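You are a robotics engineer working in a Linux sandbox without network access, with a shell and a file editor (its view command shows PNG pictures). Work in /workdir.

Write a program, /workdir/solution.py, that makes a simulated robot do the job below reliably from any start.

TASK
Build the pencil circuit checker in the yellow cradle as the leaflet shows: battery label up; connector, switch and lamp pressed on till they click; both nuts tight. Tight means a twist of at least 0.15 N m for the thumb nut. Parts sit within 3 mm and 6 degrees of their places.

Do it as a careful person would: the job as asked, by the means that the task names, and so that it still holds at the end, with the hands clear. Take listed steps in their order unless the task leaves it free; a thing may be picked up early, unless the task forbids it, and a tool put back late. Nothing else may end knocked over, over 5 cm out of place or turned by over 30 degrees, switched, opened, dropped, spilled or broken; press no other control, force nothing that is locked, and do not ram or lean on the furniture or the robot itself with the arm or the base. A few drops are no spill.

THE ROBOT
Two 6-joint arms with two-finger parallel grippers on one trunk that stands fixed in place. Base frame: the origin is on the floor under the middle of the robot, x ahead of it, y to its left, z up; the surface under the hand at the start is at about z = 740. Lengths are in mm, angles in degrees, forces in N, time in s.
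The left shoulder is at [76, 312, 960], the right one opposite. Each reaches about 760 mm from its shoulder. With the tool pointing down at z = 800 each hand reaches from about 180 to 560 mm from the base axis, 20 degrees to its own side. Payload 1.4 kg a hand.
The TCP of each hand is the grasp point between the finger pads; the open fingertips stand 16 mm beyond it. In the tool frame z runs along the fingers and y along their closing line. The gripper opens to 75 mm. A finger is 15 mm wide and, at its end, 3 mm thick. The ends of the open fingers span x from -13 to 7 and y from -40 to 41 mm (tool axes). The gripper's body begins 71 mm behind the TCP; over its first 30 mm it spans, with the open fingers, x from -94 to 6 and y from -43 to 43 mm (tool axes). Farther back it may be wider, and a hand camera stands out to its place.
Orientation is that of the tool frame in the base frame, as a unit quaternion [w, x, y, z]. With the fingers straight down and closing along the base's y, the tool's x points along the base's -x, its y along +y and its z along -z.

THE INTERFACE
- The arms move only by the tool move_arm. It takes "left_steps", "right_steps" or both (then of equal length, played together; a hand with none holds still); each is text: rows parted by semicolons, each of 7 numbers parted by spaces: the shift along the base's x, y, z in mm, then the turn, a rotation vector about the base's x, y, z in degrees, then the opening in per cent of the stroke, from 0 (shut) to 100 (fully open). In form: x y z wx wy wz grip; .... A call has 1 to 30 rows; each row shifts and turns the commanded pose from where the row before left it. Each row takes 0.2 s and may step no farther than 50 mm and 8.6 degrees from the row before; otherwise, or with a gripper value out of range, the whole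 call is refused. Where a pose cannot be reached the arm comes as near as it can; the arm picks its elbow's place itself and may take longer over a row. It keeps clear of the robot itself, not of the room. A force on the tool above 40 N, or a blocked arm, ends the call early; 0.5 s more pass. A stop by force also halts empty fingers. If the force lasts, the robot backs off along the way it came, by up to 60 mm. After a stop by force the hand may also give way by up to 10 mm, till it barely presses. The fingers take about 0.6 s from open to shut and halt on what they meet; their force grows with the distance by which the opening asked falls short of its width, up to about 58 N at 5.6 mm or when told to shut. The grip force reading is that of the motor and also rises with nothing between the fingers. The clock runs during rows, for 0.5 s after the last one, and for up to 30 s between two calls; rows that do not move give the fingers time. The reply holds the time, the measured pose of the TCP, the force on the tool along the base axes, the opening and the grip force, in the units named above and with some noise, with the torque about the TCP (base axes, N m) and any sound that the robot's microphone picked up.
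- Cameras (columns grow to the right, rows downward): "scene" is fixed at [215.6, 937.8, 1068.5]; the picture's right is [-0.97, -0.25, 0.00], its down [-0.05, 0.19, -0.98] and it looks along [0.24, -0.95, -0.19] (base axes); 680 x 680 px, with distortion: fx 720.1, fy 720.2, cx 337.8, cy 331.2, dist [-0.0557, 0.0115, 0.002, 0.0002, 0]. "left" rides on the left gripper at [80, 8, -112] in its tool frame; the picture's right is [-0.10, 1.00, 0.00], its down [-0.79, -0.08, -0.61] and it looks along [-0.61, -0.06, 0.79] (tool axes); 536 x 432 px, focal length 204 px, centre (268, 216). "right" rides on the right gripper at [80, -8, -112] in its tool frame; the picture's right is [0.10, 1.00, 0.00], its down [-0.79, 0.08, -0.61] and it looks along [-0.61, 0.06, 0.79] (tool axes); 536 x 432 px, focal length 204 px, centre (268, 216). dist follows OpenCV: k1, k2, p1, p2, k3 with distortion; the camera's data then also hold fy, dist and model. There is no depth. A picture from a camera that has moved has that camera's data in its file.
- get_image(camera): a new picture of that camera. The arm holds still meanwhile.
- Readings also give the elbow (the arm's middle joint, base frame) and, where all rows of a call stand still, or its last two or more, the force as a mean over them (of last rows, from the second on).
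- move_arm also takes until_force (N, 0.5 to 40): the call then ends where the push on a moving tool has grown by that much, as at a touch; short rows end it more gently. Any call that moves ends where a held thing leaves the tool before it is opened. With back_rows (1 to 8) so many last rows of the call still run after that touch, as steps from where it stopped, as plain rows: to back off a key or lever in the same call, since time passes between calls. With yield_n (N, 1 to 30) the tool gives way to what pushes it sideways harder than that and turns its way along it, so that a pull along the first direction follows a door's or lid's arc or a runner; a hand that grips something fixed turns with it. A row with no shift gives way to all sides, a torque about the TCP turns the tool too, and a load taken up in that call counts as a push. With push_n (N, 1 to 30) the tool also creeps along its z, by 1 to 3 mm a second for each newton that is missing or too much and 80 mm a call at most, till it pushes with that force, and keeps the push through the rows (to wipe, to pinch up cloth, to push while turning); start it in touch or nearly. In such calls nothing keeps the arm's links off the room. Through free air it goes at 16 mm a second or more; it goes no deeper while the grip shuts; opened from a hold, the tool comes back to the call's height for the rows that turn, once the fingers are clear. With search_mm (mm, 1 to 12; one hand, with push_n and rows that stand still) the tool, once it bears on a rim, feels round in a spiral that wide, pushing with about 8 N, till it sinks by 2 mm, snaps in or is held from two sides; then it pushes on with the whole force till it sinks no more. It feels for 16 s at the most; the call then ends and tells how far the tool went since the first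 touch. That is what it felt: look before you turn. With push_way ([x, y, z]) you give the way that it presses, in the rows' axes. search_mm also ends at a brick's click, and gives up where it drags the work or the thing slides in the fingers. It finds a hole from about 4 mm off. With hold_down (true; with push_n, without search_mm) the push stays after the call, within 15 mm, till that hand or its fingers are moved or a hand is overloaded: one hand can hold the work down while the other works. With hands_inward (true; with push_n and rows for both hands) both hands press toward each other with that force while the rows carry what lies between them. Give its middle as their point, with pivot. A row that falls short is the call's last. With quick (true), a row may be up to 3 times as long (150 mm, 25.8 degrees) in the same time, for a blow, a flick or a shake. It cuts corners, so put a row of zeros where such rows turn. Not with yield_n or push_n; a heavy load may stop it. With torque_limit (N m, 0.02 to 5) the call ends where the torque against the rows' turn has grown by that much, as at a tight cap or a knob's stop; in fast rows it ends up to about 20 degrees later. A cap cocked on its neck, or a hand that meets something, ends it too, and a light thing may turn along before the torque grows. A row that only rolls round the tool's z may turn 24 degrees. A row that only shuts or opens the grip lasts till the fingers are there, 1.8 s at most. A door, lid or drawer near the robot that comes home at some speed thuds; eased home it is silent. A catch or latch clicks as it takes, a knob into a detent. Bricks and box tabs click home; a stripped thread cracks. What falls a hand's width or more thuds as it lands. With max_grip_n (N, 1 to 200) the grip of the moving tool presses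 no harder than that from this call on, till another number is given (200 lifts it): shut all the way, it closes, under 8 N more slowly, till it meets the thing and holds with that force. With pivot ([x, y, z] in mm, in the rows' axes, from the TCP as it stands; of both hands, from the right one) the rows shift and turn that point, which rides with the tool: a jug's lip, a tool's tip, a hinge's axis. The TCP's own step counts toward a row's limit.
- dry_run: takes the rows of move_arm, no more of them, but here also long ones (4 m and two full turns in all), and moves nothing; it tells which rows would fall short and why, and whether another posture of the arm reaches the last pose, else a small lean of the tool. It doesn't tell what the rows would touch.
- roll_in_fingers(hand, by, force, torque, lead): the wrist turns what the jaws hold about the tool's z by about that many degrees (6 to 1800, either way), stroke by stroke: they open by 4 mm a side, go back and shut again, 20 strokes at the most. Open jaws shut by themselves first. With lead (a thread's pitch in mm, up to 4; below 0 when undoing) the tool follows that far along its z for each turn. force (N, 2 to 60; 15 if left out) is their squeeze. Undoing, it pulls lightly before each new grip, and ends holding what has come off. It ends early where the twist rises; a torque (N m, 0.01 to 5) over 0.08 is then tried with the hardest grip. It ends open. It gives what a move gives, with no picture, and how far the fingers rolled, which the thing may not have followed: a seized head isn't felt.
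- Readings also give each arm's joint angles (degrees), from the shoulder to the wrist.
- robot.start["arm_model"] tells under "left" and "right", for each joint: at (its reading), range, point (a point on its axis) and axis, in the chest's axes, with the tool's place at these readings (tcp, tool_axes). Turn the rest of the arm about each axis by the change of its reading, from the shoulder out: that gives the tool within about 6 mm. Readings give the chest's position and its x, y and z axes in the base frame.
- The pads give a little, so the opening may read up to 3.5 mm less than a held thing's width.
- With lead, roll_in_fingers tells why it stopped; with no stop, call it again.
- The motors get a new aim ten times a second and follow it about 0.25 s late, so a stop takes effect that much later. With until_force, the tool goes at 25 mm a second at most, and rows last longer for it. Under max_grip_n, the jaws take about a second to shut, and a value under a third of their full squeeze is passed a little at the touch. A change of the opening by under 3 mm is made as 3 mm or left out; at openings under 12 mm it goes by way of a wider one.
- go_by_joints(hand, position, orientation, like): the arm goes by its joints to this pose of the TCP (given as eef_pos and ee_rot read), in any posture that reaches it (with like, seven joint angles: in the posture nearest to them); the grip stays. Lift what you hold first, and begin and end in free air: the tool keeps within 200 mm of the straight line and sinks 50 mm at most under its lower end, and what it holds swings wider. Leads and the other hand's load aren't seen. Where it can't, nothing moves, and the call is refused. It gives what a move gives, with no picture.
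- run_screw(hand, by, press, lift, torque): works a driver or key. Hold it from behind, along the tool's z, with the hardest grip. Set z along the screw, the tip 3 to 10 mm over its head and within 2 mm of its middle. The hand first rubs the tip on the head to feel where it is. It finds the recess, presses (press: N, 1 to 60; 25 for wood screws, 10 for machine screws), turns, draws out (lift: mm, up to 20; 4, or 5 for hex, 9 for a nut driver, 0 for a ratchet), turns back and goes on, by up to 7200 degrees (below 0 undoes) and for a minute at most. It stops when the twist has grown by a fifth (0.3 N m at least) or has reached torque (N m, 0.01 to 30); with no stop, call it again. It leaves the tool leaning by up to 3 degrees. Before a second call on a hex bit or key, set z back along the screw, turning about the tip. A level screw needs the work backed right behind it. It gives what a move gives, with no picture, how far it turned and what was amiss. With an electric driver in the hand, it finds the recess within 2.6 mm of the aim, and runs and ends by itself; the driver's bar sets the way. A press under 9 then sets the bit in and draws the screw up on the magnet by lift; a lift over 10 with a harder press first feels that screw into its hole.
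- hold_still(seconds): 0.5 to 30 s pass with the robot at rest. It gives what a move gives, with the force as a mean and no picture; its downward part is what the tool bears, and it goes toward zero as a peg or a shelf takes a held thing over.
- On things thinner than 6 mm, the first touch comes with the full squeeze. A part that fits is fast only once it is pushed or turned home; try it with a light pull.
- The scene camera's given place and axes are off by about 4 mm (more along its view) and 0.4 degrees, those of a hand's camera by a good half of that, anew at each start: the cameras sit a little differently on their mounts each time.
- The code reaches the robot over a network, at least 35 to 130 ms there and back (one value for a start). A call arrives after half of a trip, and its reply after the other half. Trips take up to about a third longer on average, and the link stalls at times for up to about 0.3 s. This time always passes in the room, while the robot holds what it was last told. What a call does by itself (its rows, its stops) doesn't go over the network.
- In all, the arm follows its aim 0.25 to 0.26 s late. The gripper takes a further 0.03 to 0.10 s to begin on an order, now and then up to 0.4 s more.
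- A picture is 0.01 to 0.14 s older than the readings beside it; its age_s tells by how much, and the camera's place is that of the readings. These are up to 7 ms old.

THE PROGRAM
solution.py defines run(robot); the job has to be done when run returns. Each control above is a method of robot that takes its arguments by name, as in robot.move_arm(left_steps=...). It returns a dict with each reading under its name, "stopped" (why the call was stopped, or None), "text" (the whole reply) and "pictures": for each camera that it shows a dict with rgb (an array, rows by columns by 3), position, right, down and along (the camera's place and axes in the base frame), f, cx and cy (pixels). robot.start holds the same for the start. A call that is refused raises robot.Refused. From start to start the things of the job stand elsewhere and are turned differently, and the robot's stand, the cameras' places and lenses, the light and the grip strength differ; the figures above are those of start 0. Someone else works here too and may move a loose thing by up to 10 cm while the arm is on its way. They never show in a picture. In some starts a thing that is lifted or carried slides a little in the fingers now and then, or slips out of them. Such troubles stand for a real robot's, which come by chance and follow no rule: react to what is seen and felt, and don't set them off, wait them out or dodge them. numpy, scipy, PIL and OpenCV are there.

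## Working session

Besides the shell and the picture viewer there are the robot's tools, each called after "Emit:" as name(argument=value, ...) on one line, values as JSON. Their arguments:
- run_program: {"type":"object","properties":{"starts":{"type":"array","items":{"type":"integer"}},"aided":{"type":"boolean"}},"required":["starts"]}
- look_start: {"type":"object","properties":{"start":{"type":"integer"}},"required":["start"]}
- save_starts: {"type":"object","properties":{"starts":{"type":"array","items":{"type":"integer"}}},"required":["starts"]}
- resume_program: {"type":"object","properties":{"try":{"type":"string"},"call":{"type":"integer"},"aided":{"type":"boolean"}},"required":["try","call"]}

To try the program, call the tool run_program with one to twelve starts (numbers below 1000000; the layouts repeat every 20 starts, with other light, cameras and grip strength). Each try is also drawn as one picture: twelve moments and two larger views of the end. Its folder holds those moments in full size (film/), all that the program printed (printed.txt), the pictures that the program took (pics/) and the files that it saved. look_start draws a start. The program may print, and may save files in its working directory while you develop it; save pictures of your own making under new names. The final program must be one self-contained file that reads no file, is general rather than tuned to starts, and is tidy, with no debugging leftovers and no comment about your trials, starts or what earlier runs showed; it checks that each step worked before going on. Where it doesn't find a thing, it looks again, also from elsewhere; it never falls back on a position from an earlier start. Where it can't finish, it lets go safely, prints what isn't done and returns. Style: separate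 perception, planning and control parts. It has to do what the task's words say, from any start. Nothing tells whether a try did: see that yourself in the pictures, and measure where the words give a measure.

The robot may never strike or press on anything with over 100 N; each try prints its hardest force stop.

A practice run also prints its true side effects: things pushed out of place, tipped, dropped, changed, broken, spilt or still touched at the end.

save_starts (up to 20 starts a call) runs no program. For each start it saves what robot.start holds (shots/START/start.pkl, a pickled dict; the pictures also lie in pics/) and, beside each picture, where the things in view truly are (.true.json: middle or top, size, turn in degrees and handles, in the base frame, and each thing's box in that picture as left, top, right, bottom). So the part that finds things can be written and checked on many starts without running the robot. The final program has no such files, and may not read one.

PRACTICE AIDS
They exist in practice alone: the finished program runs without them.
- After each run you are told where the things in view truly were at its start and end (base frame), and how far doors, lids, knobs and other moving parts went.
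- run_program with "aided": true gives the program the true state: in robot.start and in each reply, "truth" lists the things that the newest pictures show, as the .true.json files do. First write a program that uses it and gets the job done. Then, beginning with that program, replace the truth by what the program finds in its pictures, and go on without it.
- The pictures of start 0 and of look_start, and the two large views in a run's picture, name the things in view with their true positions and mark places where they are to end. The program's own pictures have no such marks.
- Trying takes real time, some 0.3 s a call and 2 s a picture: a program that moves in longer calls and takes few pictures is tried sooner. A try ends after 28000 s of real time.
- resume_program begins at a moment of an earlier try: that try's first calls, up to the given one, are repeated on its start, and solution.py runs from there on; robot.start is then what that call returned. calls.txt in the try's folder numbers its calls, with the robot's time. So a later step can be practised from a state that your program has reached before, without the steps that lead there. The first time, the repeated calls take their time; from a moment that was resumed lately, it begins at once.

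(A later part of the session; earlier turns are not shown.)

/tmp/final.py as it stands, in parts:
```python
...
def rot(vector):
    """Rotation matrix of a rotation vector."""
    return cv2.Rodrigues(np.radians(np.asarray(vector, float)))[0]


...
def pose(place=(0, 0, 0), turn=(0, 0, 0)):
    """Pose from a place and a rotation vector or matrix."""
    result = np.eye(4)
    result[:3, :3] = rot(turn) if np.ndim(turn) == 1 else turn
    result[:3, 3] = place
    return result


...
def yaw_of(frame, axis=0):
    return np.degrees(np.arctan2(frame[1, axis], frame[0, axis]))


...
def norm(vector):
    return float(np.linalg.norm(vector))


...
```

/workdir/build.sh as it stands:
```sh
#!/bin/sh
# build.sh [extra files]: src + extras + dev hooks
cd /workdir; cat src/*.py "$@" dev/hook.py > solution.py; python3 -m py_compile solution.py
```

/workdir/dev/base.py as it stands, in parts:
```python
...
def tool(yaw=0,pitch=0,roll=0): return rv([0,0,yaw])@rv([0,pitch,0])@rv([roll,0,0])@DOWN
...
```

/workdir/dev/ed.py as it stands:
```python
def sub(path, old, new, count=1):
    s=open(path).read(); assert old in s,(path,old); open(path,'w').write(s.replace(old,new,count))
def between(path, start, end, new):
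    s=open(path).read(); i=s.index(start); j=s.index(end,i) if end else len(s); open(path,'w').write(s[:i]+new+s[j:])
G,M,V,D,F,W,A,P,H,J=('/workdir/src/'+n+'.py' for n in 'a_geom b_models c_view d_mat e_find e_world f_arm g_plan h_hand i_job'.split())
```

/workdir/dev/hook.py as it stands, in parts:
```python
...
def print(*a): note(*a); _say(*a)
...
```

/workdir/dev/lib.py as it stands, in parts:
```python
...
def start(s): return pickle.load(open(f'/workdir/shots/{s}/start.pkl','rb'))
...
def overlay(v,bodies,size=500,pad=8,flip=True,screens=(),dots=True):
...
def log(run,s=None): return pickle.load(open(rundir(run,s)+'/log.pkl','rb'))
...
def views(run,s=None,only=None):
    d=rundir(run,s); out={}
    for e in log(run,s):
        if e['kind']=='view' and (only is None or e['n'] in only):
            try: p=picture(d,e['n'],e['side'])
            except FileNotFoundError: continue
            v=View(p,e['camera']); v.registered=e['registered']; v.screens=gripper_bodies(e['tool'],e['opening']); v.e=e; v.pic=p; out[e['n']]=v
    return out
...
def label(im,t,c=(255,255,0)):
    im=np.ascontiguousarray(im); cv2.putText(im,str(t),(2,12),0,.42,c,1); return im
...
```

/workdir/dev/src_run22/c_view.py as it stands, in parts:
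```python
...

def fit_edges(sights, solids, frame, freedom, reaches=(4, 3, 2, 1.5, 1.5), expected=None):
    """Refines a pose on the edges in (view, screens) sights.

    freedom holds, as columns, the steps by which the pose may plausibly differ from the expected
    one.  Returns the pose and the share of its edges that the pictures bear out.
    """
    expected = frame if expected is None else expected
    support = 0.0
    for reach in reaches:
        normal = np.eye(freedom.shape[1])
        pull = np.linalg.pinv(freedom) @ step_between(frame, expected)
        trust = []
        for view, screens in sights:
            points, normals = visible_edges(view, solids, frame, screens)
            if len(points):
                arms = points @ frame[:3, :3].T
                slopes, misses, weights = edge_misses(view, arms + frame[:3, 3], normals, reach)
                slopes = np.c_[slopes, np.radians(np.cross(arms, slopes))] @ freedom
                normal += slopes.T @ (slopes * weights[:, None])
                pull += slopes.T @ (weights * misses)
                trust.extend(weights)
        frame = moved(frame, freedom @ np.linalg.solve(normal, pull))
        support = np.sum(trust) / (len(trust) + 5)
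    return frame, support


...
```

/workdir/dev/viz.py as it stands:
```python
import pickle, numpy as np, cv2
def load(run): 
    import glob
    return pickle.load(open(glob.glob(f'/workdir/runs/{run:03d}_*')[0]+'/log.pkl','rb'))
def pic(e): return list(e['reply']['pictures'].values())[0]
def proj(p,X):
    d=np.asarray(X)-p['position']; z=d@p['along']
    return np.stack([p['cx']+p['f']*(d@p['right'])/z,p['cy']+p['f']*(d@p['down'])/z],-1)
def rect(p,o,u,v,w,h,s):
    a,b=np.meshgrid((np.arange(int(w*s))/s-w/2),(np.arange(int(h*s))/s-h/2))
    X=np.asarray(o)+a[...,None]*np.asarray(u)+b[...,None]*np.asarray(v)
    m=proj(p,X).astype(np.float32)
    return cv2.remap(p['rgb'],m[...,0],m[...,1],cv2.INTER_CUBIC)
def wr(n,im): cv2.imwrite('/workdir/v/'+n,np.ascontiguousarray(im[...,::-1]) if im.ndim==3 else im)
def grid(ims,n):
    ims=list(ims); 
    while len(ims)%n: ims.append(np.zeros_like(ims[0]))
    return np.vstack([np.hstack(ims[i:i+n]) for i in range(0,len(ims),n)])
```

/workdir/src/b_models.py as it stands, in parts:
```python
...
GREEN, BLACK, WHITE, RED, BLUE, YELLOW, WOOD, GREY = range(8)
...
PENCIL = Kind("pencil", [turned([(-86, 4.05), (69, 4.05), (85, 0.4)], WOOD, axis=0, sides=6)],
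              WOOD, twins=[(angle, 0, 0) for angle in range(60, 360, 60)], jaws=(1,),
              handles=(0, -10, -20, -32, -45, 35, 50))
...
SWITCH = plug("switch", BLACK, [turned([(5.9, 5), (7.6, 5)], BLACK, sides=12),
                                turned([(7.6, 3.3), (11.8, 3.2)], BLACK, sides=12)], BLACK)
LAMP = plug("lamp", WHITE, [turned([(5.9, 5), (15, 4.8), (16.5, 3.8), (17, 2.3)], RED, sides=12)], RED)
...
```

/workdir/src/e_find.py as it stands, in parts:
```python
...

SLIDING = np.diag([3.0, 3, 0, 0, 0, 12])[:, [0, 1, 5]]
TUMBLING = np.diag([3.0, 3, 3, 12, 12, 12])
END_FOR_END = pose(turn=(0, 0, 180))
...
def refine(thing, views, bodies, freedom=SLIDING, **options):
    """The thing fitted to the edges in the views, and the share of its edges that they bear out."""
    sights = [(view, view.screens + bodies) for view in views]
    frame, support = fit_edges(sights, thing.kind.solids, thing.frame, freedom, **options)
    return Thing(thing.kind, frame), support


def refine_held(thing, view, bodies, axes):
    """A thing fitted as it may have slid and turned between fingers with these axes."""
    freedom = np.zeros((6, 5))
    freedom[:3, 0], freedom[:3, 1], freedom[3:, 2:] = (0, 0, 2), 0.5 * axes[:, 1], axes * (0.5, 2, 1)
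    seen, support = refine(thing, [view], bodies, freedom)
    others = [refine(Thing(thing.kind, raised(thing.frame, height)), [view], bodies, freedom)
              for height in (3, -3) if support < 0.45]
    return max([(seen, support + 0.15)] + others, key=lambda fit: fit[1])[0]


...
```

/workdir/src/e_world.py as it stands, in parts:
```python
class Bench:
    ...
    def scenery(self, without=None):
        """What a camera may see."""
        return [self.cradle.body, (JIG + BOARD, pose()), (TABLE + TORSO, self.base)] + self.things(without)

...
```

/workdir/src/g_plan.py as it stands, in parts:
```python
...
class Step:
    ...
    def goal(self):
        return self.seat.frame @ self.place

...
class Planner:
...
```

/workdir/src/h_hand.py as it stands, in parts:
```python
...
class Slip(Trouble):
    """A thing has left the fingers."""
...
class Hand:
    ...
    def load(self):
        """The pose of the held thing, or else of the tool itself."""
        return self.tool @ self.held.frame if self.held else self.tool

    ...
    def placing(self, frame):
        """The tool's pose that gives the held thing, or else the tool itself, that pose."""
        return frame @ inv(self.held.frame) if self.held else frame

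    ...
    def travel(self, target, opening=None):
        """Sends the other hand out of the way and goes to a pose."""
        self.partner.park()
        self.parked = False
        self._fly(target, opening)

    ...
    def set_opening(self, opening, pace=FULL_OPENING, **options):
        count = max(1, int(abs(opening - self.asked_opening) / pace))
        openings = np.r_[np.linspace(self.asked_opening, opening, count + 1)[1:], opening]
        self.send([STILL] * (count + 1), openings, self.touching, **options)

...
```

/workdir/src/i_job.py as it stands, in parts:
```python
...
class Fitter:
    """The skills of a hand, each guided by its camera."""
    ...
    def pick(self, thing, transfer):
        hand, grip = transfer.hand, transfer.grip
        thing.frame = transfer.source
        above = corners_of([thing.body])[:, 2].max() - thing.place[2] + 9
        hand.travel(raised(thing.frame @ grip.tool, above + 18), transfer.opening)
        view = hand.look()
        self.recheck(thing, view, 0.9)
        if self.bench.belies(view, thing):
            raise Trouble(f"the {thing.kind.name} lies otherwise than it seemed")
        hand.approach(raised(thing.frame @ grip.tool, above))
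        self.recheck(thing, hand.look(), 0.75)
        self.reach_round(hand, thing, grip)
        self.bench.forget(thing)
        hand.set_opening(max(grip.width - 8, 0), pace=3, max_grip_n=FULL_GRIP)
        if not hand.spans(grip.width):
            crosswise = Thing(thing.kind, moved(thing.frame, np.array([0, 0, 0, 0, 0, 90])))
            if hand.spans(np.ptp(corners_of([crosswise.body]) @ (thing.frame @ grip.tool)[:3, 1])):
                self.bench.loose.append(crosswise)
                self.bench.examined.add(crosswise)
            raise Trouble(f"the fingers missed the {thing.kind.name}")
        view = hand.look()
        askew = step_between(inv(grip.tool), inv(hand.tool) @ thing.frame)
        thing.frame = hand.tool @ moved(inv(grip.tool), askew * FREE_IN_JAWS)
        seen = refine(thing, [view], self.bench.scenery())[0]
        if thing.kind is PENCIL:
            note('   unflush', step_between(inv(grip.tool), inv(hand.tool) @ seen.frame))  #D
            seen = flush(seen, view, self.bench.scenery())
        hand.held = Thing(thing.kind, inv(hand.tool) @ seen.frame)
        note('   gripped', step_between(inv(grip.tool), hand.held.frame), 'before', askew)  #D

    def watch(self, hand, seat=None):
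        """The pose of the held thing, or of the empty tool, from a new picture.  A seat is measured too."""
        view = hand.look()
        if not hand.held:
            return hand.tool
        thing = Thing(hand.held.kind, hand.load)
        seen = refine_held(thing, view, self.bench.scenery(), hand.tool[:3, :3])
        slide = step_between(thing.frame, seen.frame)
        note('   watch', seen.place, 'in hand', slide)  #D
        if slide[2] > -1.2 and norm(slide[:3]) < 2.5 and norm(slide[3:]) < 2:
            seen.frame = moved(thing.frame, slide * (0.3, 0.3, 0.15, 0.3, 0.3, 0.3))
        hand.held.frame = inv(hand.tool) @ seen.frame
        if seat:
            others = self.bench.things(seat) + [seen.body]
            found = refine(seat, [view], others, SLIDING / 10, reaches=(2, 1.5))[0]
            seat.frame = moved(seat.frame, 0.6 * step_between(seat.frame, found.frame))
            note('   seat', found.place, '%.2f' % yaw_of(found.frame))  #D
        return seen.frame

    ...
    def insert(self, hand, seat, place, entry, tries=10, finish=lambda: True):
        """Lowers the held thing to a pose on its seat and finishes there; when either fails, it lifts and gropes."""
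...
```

```bash
cd /workdir && export OMP_NUM_THREADS=1 && cat > /tmp/a.py <<'E'
import sys,re; sys.path.insert(0,'dev')
exec(open('/workdir/dev/lib.py').read())
note=print; ims=[]
for run,s,name in [(25,240,'switch'),(21,190,'switch'),(21,180,'lamp'),(21,164,'switch')]:
    L=log(run,s); ns=[e['n'] for e in L if e['kind']=='view' and e['held'] and e['held'][0]==name][:3]
    v=views(run,s,ns)[ns[-1]]; K=SWITCH if name=='switch' else LAMP
    h=v.e['held'][1]; tool=v.e['tool']
    ax=h[:3,:3]@np.round(h[1,:3]); sq=h.copy(); w=np.cross(ax,(0,1,0)); sq[:3,:3]=rot(np.degrees(w))@h[:3,:3]
    print(run,s,ns,np.degrees(w))
    ims+=[label(overlay(v,[(K.solids,tool@h)],330,screens=v.screens,dots=False),s),overlay(v,[(K.solids,tool@h)],330,screens=v.screens),overlay(v,[(K.solids,tool@sq)],330,screens=v.screens)]
wr('a.png',grid(ims,3))
E
python3 /tmp/a.py
```

```text
25 240 [737, 739, 741] [ 1.71 -0.    3.82]
21 190 [552, 554, 556] [-1.01  0.   -3.61]
21 180 [647, 649, 651] [-1.1   0.   -3.36]
21 164 [581, 583, 585] [ 0.06 -0.    3.48]
```

View /workdir/v/a.png

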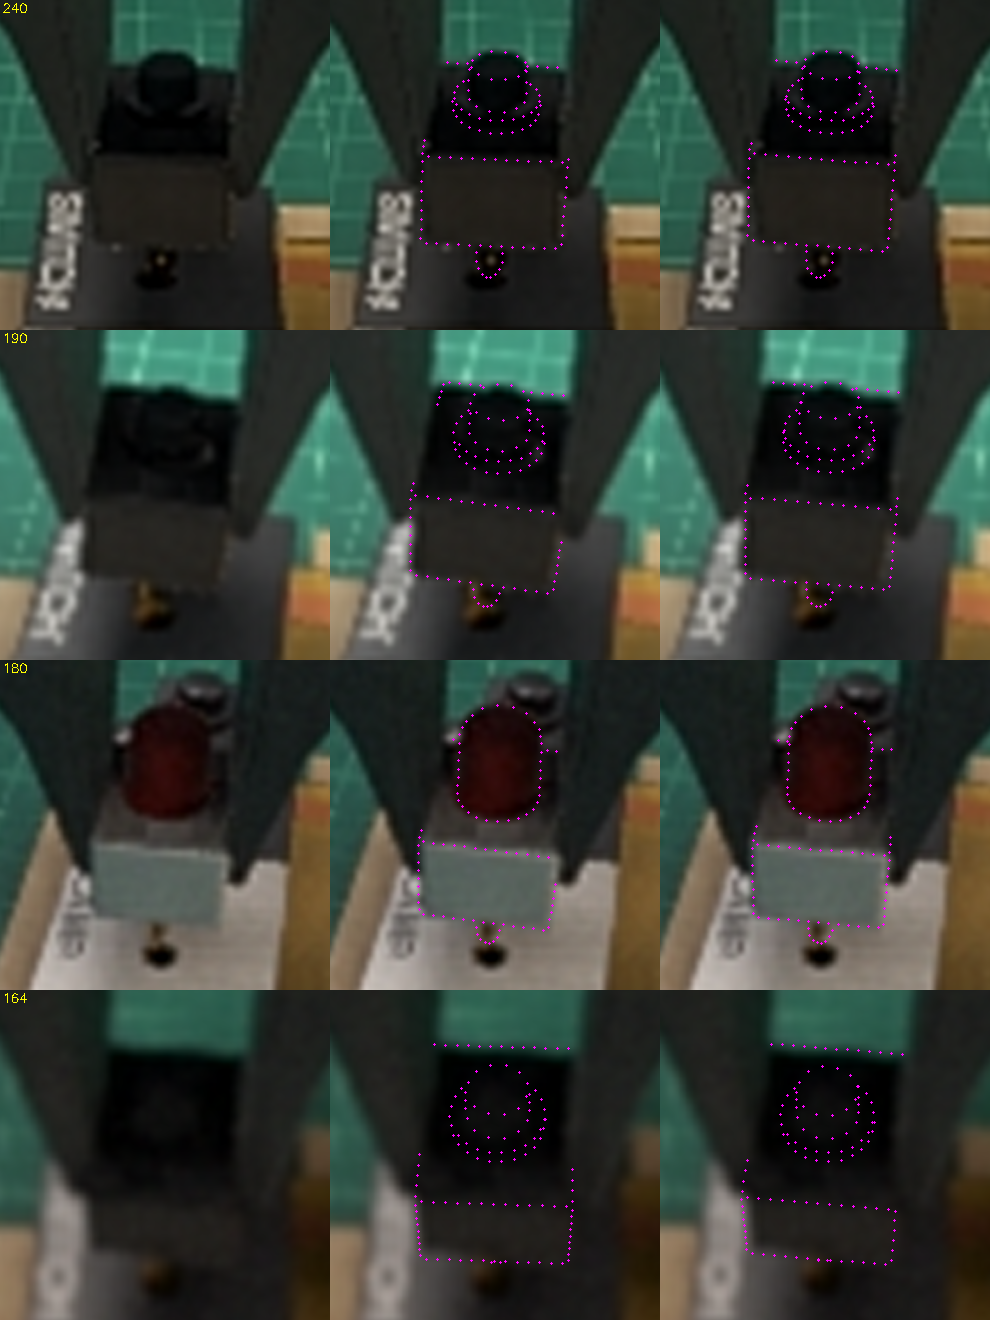

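```bash
cd /workdir && export OMP_NUM_THREADS=1 && cat > /tmp/a.py <<'E'
import sys,re; sys.path.insert(0,'dev')
exec(open('/workdir/dev/lib.py').read())
R=collections.defaultdict(list)
for d in sorted(glob.glob('runs/02[0125]_*')):
    L=pickle.load(open(d+'/log.pkl','rb')); seg=[]; 
    for e in L+[dict(kind='view',held=None)]:
        if e['kind']!='view': continue
        if e['held'] and e['held'][0] in('switch','lamp','connector','battery'):
            name,h=e['held']; tool=e['tool']; tr=e['truth']; tr=tr['things'] if isinstance(tr,dict) else tr
            t=[t for t in tr if name in t['name'] and (name!='battery' or 'kit' in t['name'])]
            if not t or (tool@h)[2,2]<.98 or norm((tool@h)[:2,3]-(-40,0))>80: continue
            ax=h[:3,:3]@np.round(h[1,:3]); sq=h.copy(); w=np.cross(ax,(0,1,0)); sq[:3,:3]=rot(np.degrees(w))@h[:3,:3]
            f=lambda fr:(yaw_of(fr)-t[0]['yaw']+45)%90-45
            seg.append((f(tool@h),f(tool@sq),e['opening'])); nm=name
        elif seg:
            m=np.median(seg,0); R[nm,round(m[2]/2)*2].append(m[:2])
            if abs(m[0]-m[1])>1.5 or abs(m[1])>2: print(d[5:],nm,len(seg),m)
            seg=[]
for k,v in R.items(): print(k,len(v),np.mean(v,0),np.std(v,0))
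E
python3 /tmp/a.py
```

```text
020_start160 connector 10 [ 0.71 -0.96 24.8 ]
020_start160 lamp 26 [ 1.13  2.76 14.8 ]
020_start164 lamp 10 [ 0.49  2.26 15.  ]
020_start167 switch 12 [ 1.72 -0.73 15.1 ]
021_start164 switch 55 [ 2.71  0.08 15.  ]
021_start171 lamp 37 [ 0.85 -1.82 15.  ]
021_start172 lamp 21 [ 0.36  2.44 14.9 ]
021_start180 lamp 56 [ 1.84  3.94 15.  ]
021_start190 switch 81 [-3.23 -0.07 15.  ]
022_start213 switch 13 [-0.56  0.94 15.1 ]
022_start213 lamp 25 [ 0.15 -2.07 14.9 ]
022_start216 lamp 7 [ 0.62  2.22 14.9 ]
025_start240 switch 99 [ 2.91 -0.05 14.7 ]
025_start251 switch 13 [ 1.78 -0.06 15.1 ]
025_start255 switch 27 [ 1.87 -0.11 15.  ]
025_start257 lamp 10 [ 0.64 -0.92 18.9 ]
('battery', 26) 49 [-0.19  0.1 ] [0.37 0.27]
('connector', 24) 45 [0.44 0.21] [0.6  0.61]
('switch', 14) 13 [0.46 0.08] [0.96 0.26]
('lamp', 14) 12 [0.64 1.14] [0.36 1.2 ]
('connector', 26) 4 [0.64 0.17] [0.71 0.84]
('switch', 16) 27 [0.2  0.03] [1.18 0.42]
('lamp', 16) 23 [0.66 0.65] [0.52 1.13]
('lamp', 18) 6 [0.38 0.27] [0.32 1.05]
('switch', 18) 5 [-0.12 -0.11] [0.69 0.17]
('lamp', 20) 1 [-0.59 -0.82] [0. 0.]
```

```bash
cd /workdir && cat > /tmp/e.py <<'E'
import sys; sys.path.insert(0,'dev')
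from ed import *
sub(F,"def refine_held(",'''def twist_in_jaws(kind):
    """The degrees by which a thing may seem askew between the dark fingers, where a dark one's edges mislead."""
    return 0.3 if kind.telltale == BLACK else 3.0


def refine_held(''')
sub(F,"""    freedom = np.zeros((6, 5))
    freedom[:3, 0], freedom[:3, 1], freedom[3:, 2:] = (0, 0, 2), 0.5 * axes[:, 1], axes * (0.5, 2, 1)
""","""    freedom, twist = np.zeros((6, 5)), twist_in_jaws(thing.kind)
    freedom[:3, 0], freedom[:3, 1], freedom[3:, 2:] = (0, 0, 2), 0.5 * axes[:, 1], axes * (twist / 6, 2, twist / 3)
""")
sub(J,"""        seen = refine(thing, [view], self.bench.scenery())[0]
""","""        seen = refine(thing, [view], self.bench.scenery(), sliding(3, twist_in_jaws(thing.kind)))[0]
""")
sub(J,"others, SLIDING / 10, reaches","others, sliding(0.3, 1.2), reaches")
sub(F,"""SLIDING = np.diag([3.0, 3, 0, 0, 0, 12])[:, [0, 1, 5]]
""","""SLIDING = sliding(3, 12)
""")
sub(V,"def fit_edges(",'''def sliding(distance, angle):
    """The freedom of a thing that may have slid and turned so far on a level surface."""
    return np.diag([distance, distance, 0.0, 0, 0, angle])[:, [0, 1, 5]]


def fit_edges(''')
E
python3 /tmp/e.py; grep -n "SLIDING" src/*.py; cat > /tmp/g.py <<'E'
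import glob,re,numpy as np,collections
R=collections.defaultdict(collections.Counter)
for d in sorted(glob.glob('runs/02[0125]_*')):
    cur=None; L=[]
    for l in open(d+'/trace.txt'):
        m=re.match(r'  plan (\D+) (True|False)',l)
        if m: cur=m[1]; L=[]
        if 'at grip' in l: L.append(np.array(l.split('[')[1].split(']')[0].split(),float)[:3].round(1).tolist())
        if 'gripped' in l or 'get down' in l:
            R[cur][len(L)]+=1
            if len(L)>3 or 'get down' in l: print(d[5:],cur,L,'FAIL'*('down' in l))
for k,v in R.items(): print(k,sorted(v.items()))
E
python3 /tmp/g.py
```

```text
src/e_find.py:20:SLIDING = sliding(3, 12)
src/e_find.py:164:def refine(thing, views, bodies, freedom=SLIDING, **options):
020_start160 lamp [[-1.1, 1.9, 0.0], [2.0, 0.2, 5.3], [-2.2, -0.0, -0.5], [1.4, 0.1, 2.1], [-1.1, 0.2, -1.6]] 
020_start161 clamp bar [[-1.1, 2.6, 1.8], [-1.5, 0.7, 0.7], [0.6, 0.7, 2.6], [0.8, 0.2, 2.4], [0.1, -0.2, 0.8]] 
020_start161 pencil [[-1.9, 0.5, -0.6], [-0.8, 1.2, 1.6], [-0.1, 1.4, 2.1], [0.8, 0.1, 1.3]] 
020_start163 clamp bar [[-0.8, -1.0, -0.8], [0.8, 0.0, 2.2], [0.8, 0.2, 2.4], [-0.1, -0.3, 0.5]] 
020_start164 pencil [[-2.1, 0.9, 0.4], [-0.1, 2.2, 2.6], [5.0, 1.3, 2.2], [-5.8, -4.1, -2.0], [0.5, 1.5, 2.3], [0.1, 1.0, 1.3]] 
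020_start171 lamp [[0.4, 1.7, 0.6], [0.1, 1.6, 0.5], [0.2, 0.4, 2.3], [-0.6, 0.5, 1.1]] 
020_start172 clamp bar [[-0.8, 0.8, 1.3], [0.4, -0.1, 2.2], [0.0, -0.0, 2.0], [-0.3, -0.9, 1.1]] 
021_start164 battery [[-1.2, -1.3, 0.4], [-0.3, -1.5, 2.0], [0.8, -1.2, 3.0], [-0.3, 0.3, 1.3]] 
021_start164 pencil [[0.4, 1.4, 2.0], [-0.6, 0.5, 2.1], [-0.2, 0.7, 2.4], [-0.2, 0.5, 0.8]] 
021_start171 thumb nut [[-2.1, 1.9, -0.0], [0.1, 1.0, 2.0], [1.5, 0.2, 3.6], [-1.1, -2.8, -2.3], [-0.6, -2.6, -2.4], [3.0, 0.7, 3.8]] FAIL
021_start171 lamp [[0.4, 1.5, 2.2], [1.2, 0.8, 3.5], [0.6, 0.5, 1.9], [-0.8, 0.6, 0.2]] 
021_start180 thumb nut [[0.4, 2.1, -1.4], [1.6, -0.8, 4.6], [0.2, -3.5, 2.0], [-2.4, 1.4, -2.6], [0.6, 0.7, 1.4]] 
021_start188 connector [[-1.6, 0.0, -5.1], [-2.2, -0.0, -2.2], [-3.8, -0.5, -1.9], [-5.0, -0.9, -1.9], [-7.4, -1.3, -2.3], [-11.7, -1.4, -2.8]] FAIL
021_start189 battery [[-0.6, -1.1, 1.0], [-1.0, -1.0, 1.6], [-1.0, -1.0, 1.5], [1.9, -0.8, 1.5], [-0.8, -0.5, 0.3]] 
021_start190 connector [[1.6, 0.2, 2.2], [0.1, 0.0, 2.7], [-1.8, -1.1, 1.1], [-1.4, -0.1, -0.0]] 
021_start190 pencil [[1.5, 0.2, 0.3], [-3.5, 0.5, 1.3], [3.9, -1.2, 1.8], [-4.4, 0.1, -1.1], [-0.8, -0.9, 0.7]] 
021_start194 thumb nut [[0.0, 1.4, 0.0], [-0.1, 1.2, 2.4], [-2.5, 0.7, 0.8], [-0.6, -1.8, -1.0]] 
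022_start202 switch [[2.0, -1.0, -0.2], [-0.0, -0.3, 2.1], [-0.2, -0.6, 2.0], [-0.1, 0.1, 1.8]] 
022_start207 clamp bar [[0.4, -2.0, -0.2], [0.1, -0.5, 2.2], [0.1, -0.4, 2.2], [0.1, 0.2, 1.9]] 
022_start208 pencil [[-1.2, -0.8, 0.4], [0.7, -0.6, 3.0], [0.9, -0.5, 2.1], [-1.1, 0.7, 0.2]] 
022_start216 pencil [[1.0, -1.1, -1.3], [1.5, 0.2, 3.8], [-1.1, -1.8, 1.1], [-0.5, 0.1, 0.4]] 
025_start243 clamp bar [[0.7, -0.6, 1.8], [-0.2, -0.2, 2.5], [-0.2, 0.0, 2.2], [-1.5, 0.6, 0.2]] 
025_start243 lamp [[0.7, 0.0, 1.7], [-2.0, 1.2, 1.0], [-0.0, 0.6, 2.1], [0.4, 0.4, 2.0]] 
025_start244 pencil [[0.6, 0.4, 1.3], [-1.6, 0.9, 0.9], [-0.9, -0.2, 2.4], [4.6, -1.6, 1.5], [-2.6, 1.1, -1.6], [-2.1, -0.1, 0.3]] 
battery [(1, 37), (2, 9), (3, 2), (4, 1), (5, 1)]
connector [(1, 45), (2, 10), (3, 2), (4, 1), (6, 1)]
pencil [(1, 59), (2, 16), (3, 13), (4, 4), (5, 1), (6, 2)]
clamp bar [(1, 78), (2, 29), (3, 8), (4, 4), (5, 1)]
thumb nut [(1, 63), (2, 19), (3, 10), (4, 1), (5, 1), (6, 1)]
switch [(1, 43), (2, 12), (3, 4), (4, 1)]
lamp [(1, 30), (2, 8), (3, 3), (4, 3), (5, 1)]
```

```bash
cd /workdir && ls dev; cat dev/exp_snap.py | head -30
```

```text
base.py
caught.sh
colours.pkl
ed.py
ends.py
exp_crack.py
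exp_dry.py
exp_nudge.py
exp_prof.py
exp_short.py
exp_snap.py
exp_stiff.py
exp_strat.py
exp_survey.py
f1.py
f2.py
f3.py
f4.py
f5.py
fitdims.py
hook.py
kin.py
lib.py
loc0.py
mc.py
nuts.py
pen.py
plot.py
posed.pkl
press.py
reach.py
s1.py
see.py
snap.py
src_run16
src_run18
src_run19
src_run20
src_run21
src_run22
t1.py
t10.py
t11.py
t12.py
t13.py
t14.py
t15.py
t16.py
t17.py
t18.py
t19.py
t2.py
t20.py
t3.py
t4.py
t5.py
t6.py
t7.py
t8.py
t9.py
tri.py
tru.py
u1.py
u2.py
u3.py
u4.py
u5.py
u6.py
viz.py

_leaflet=leaflet
def leaflet(cradle): return _leaflet(cradle)[:2]
_squeeze=Fitter.squeeze; _n=[0]
def _bad(self):
    _n[0]+=1
    if _n[0]>1: return _squeeze(self)
    cradle=self.bench.cradle
    hand,tool=self.planner.pinch(apply(cradle.frame,(1.3,0,13.7)))
    k=int(abs(hand.robot.start['right_ft_force'][0])*10)%3
    note('SABOTAGE',k)
    if k==0: return _squeeze(self)
    hand.travel(raised(tool,32),FULL_OPENING); hand.look(); hand.set_opening(61)
    with contextlib.suppress(Trouble): self.insert(hand,cradle,inv(cradle.frame)@tool,13.5,tries=1)
    hand.send([np.array([.7*k,0,0,0,0,0])]*2,64.2,touching=True)
    hand.move(raised(hand.tool,30)); hand.look()
    return _squeeze(self) if k==1 else False
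Fitter.squeeze=_bad
```

```bash
cd /workdir && cp -r src dev/src_run25 && cat > dev/exp_pencil.py <<'E'

_leaflet=leaflet
def leaflet(cradle):
    s=_leaflet(cradle); return s[:4]+s[8:9]
_straight=Planner.straight_in; _n=[0,0]
def _via(self,thing,step):
    if step.name=='right pencil' and not _n[0]:
        if thing is [t for t in self.bench.loose if t.kind is PENCIL][-1]: _n[0]=1
        return None
    return _straight(self,thing,step)
Planner.straight_in=_via
_fit=Fitter.fit
def _drop(self,hand,step,turn):
    if step.name=='left pencil' and not _n[1]:
        _n[1]=1; f=(0.3,0.6,0.85,1.0)[int(abs(hand.robot.start['right_ft_force'][0])*10)%4]
        note('SABOTAGE',f)
        p=hand.load[:3,3]*(1-f)+step.goal[:3,3]*f; p[2]=55
        hand.travel(hand.placing(pose(p,hand.load[:3,:3])))
        with contextlib.suppress(Trouble): hand.set_opening(14)
        with contextlib.suppress(Trouble): hand.set_opening(0)
        raise Slip('sabotage drop %.2f'%f)
    return _fit(self,hand,step,turn)
Fitter.fit=_drop
E
./build.sh dev/exp_pencil.py
```

```text
(no output)
```

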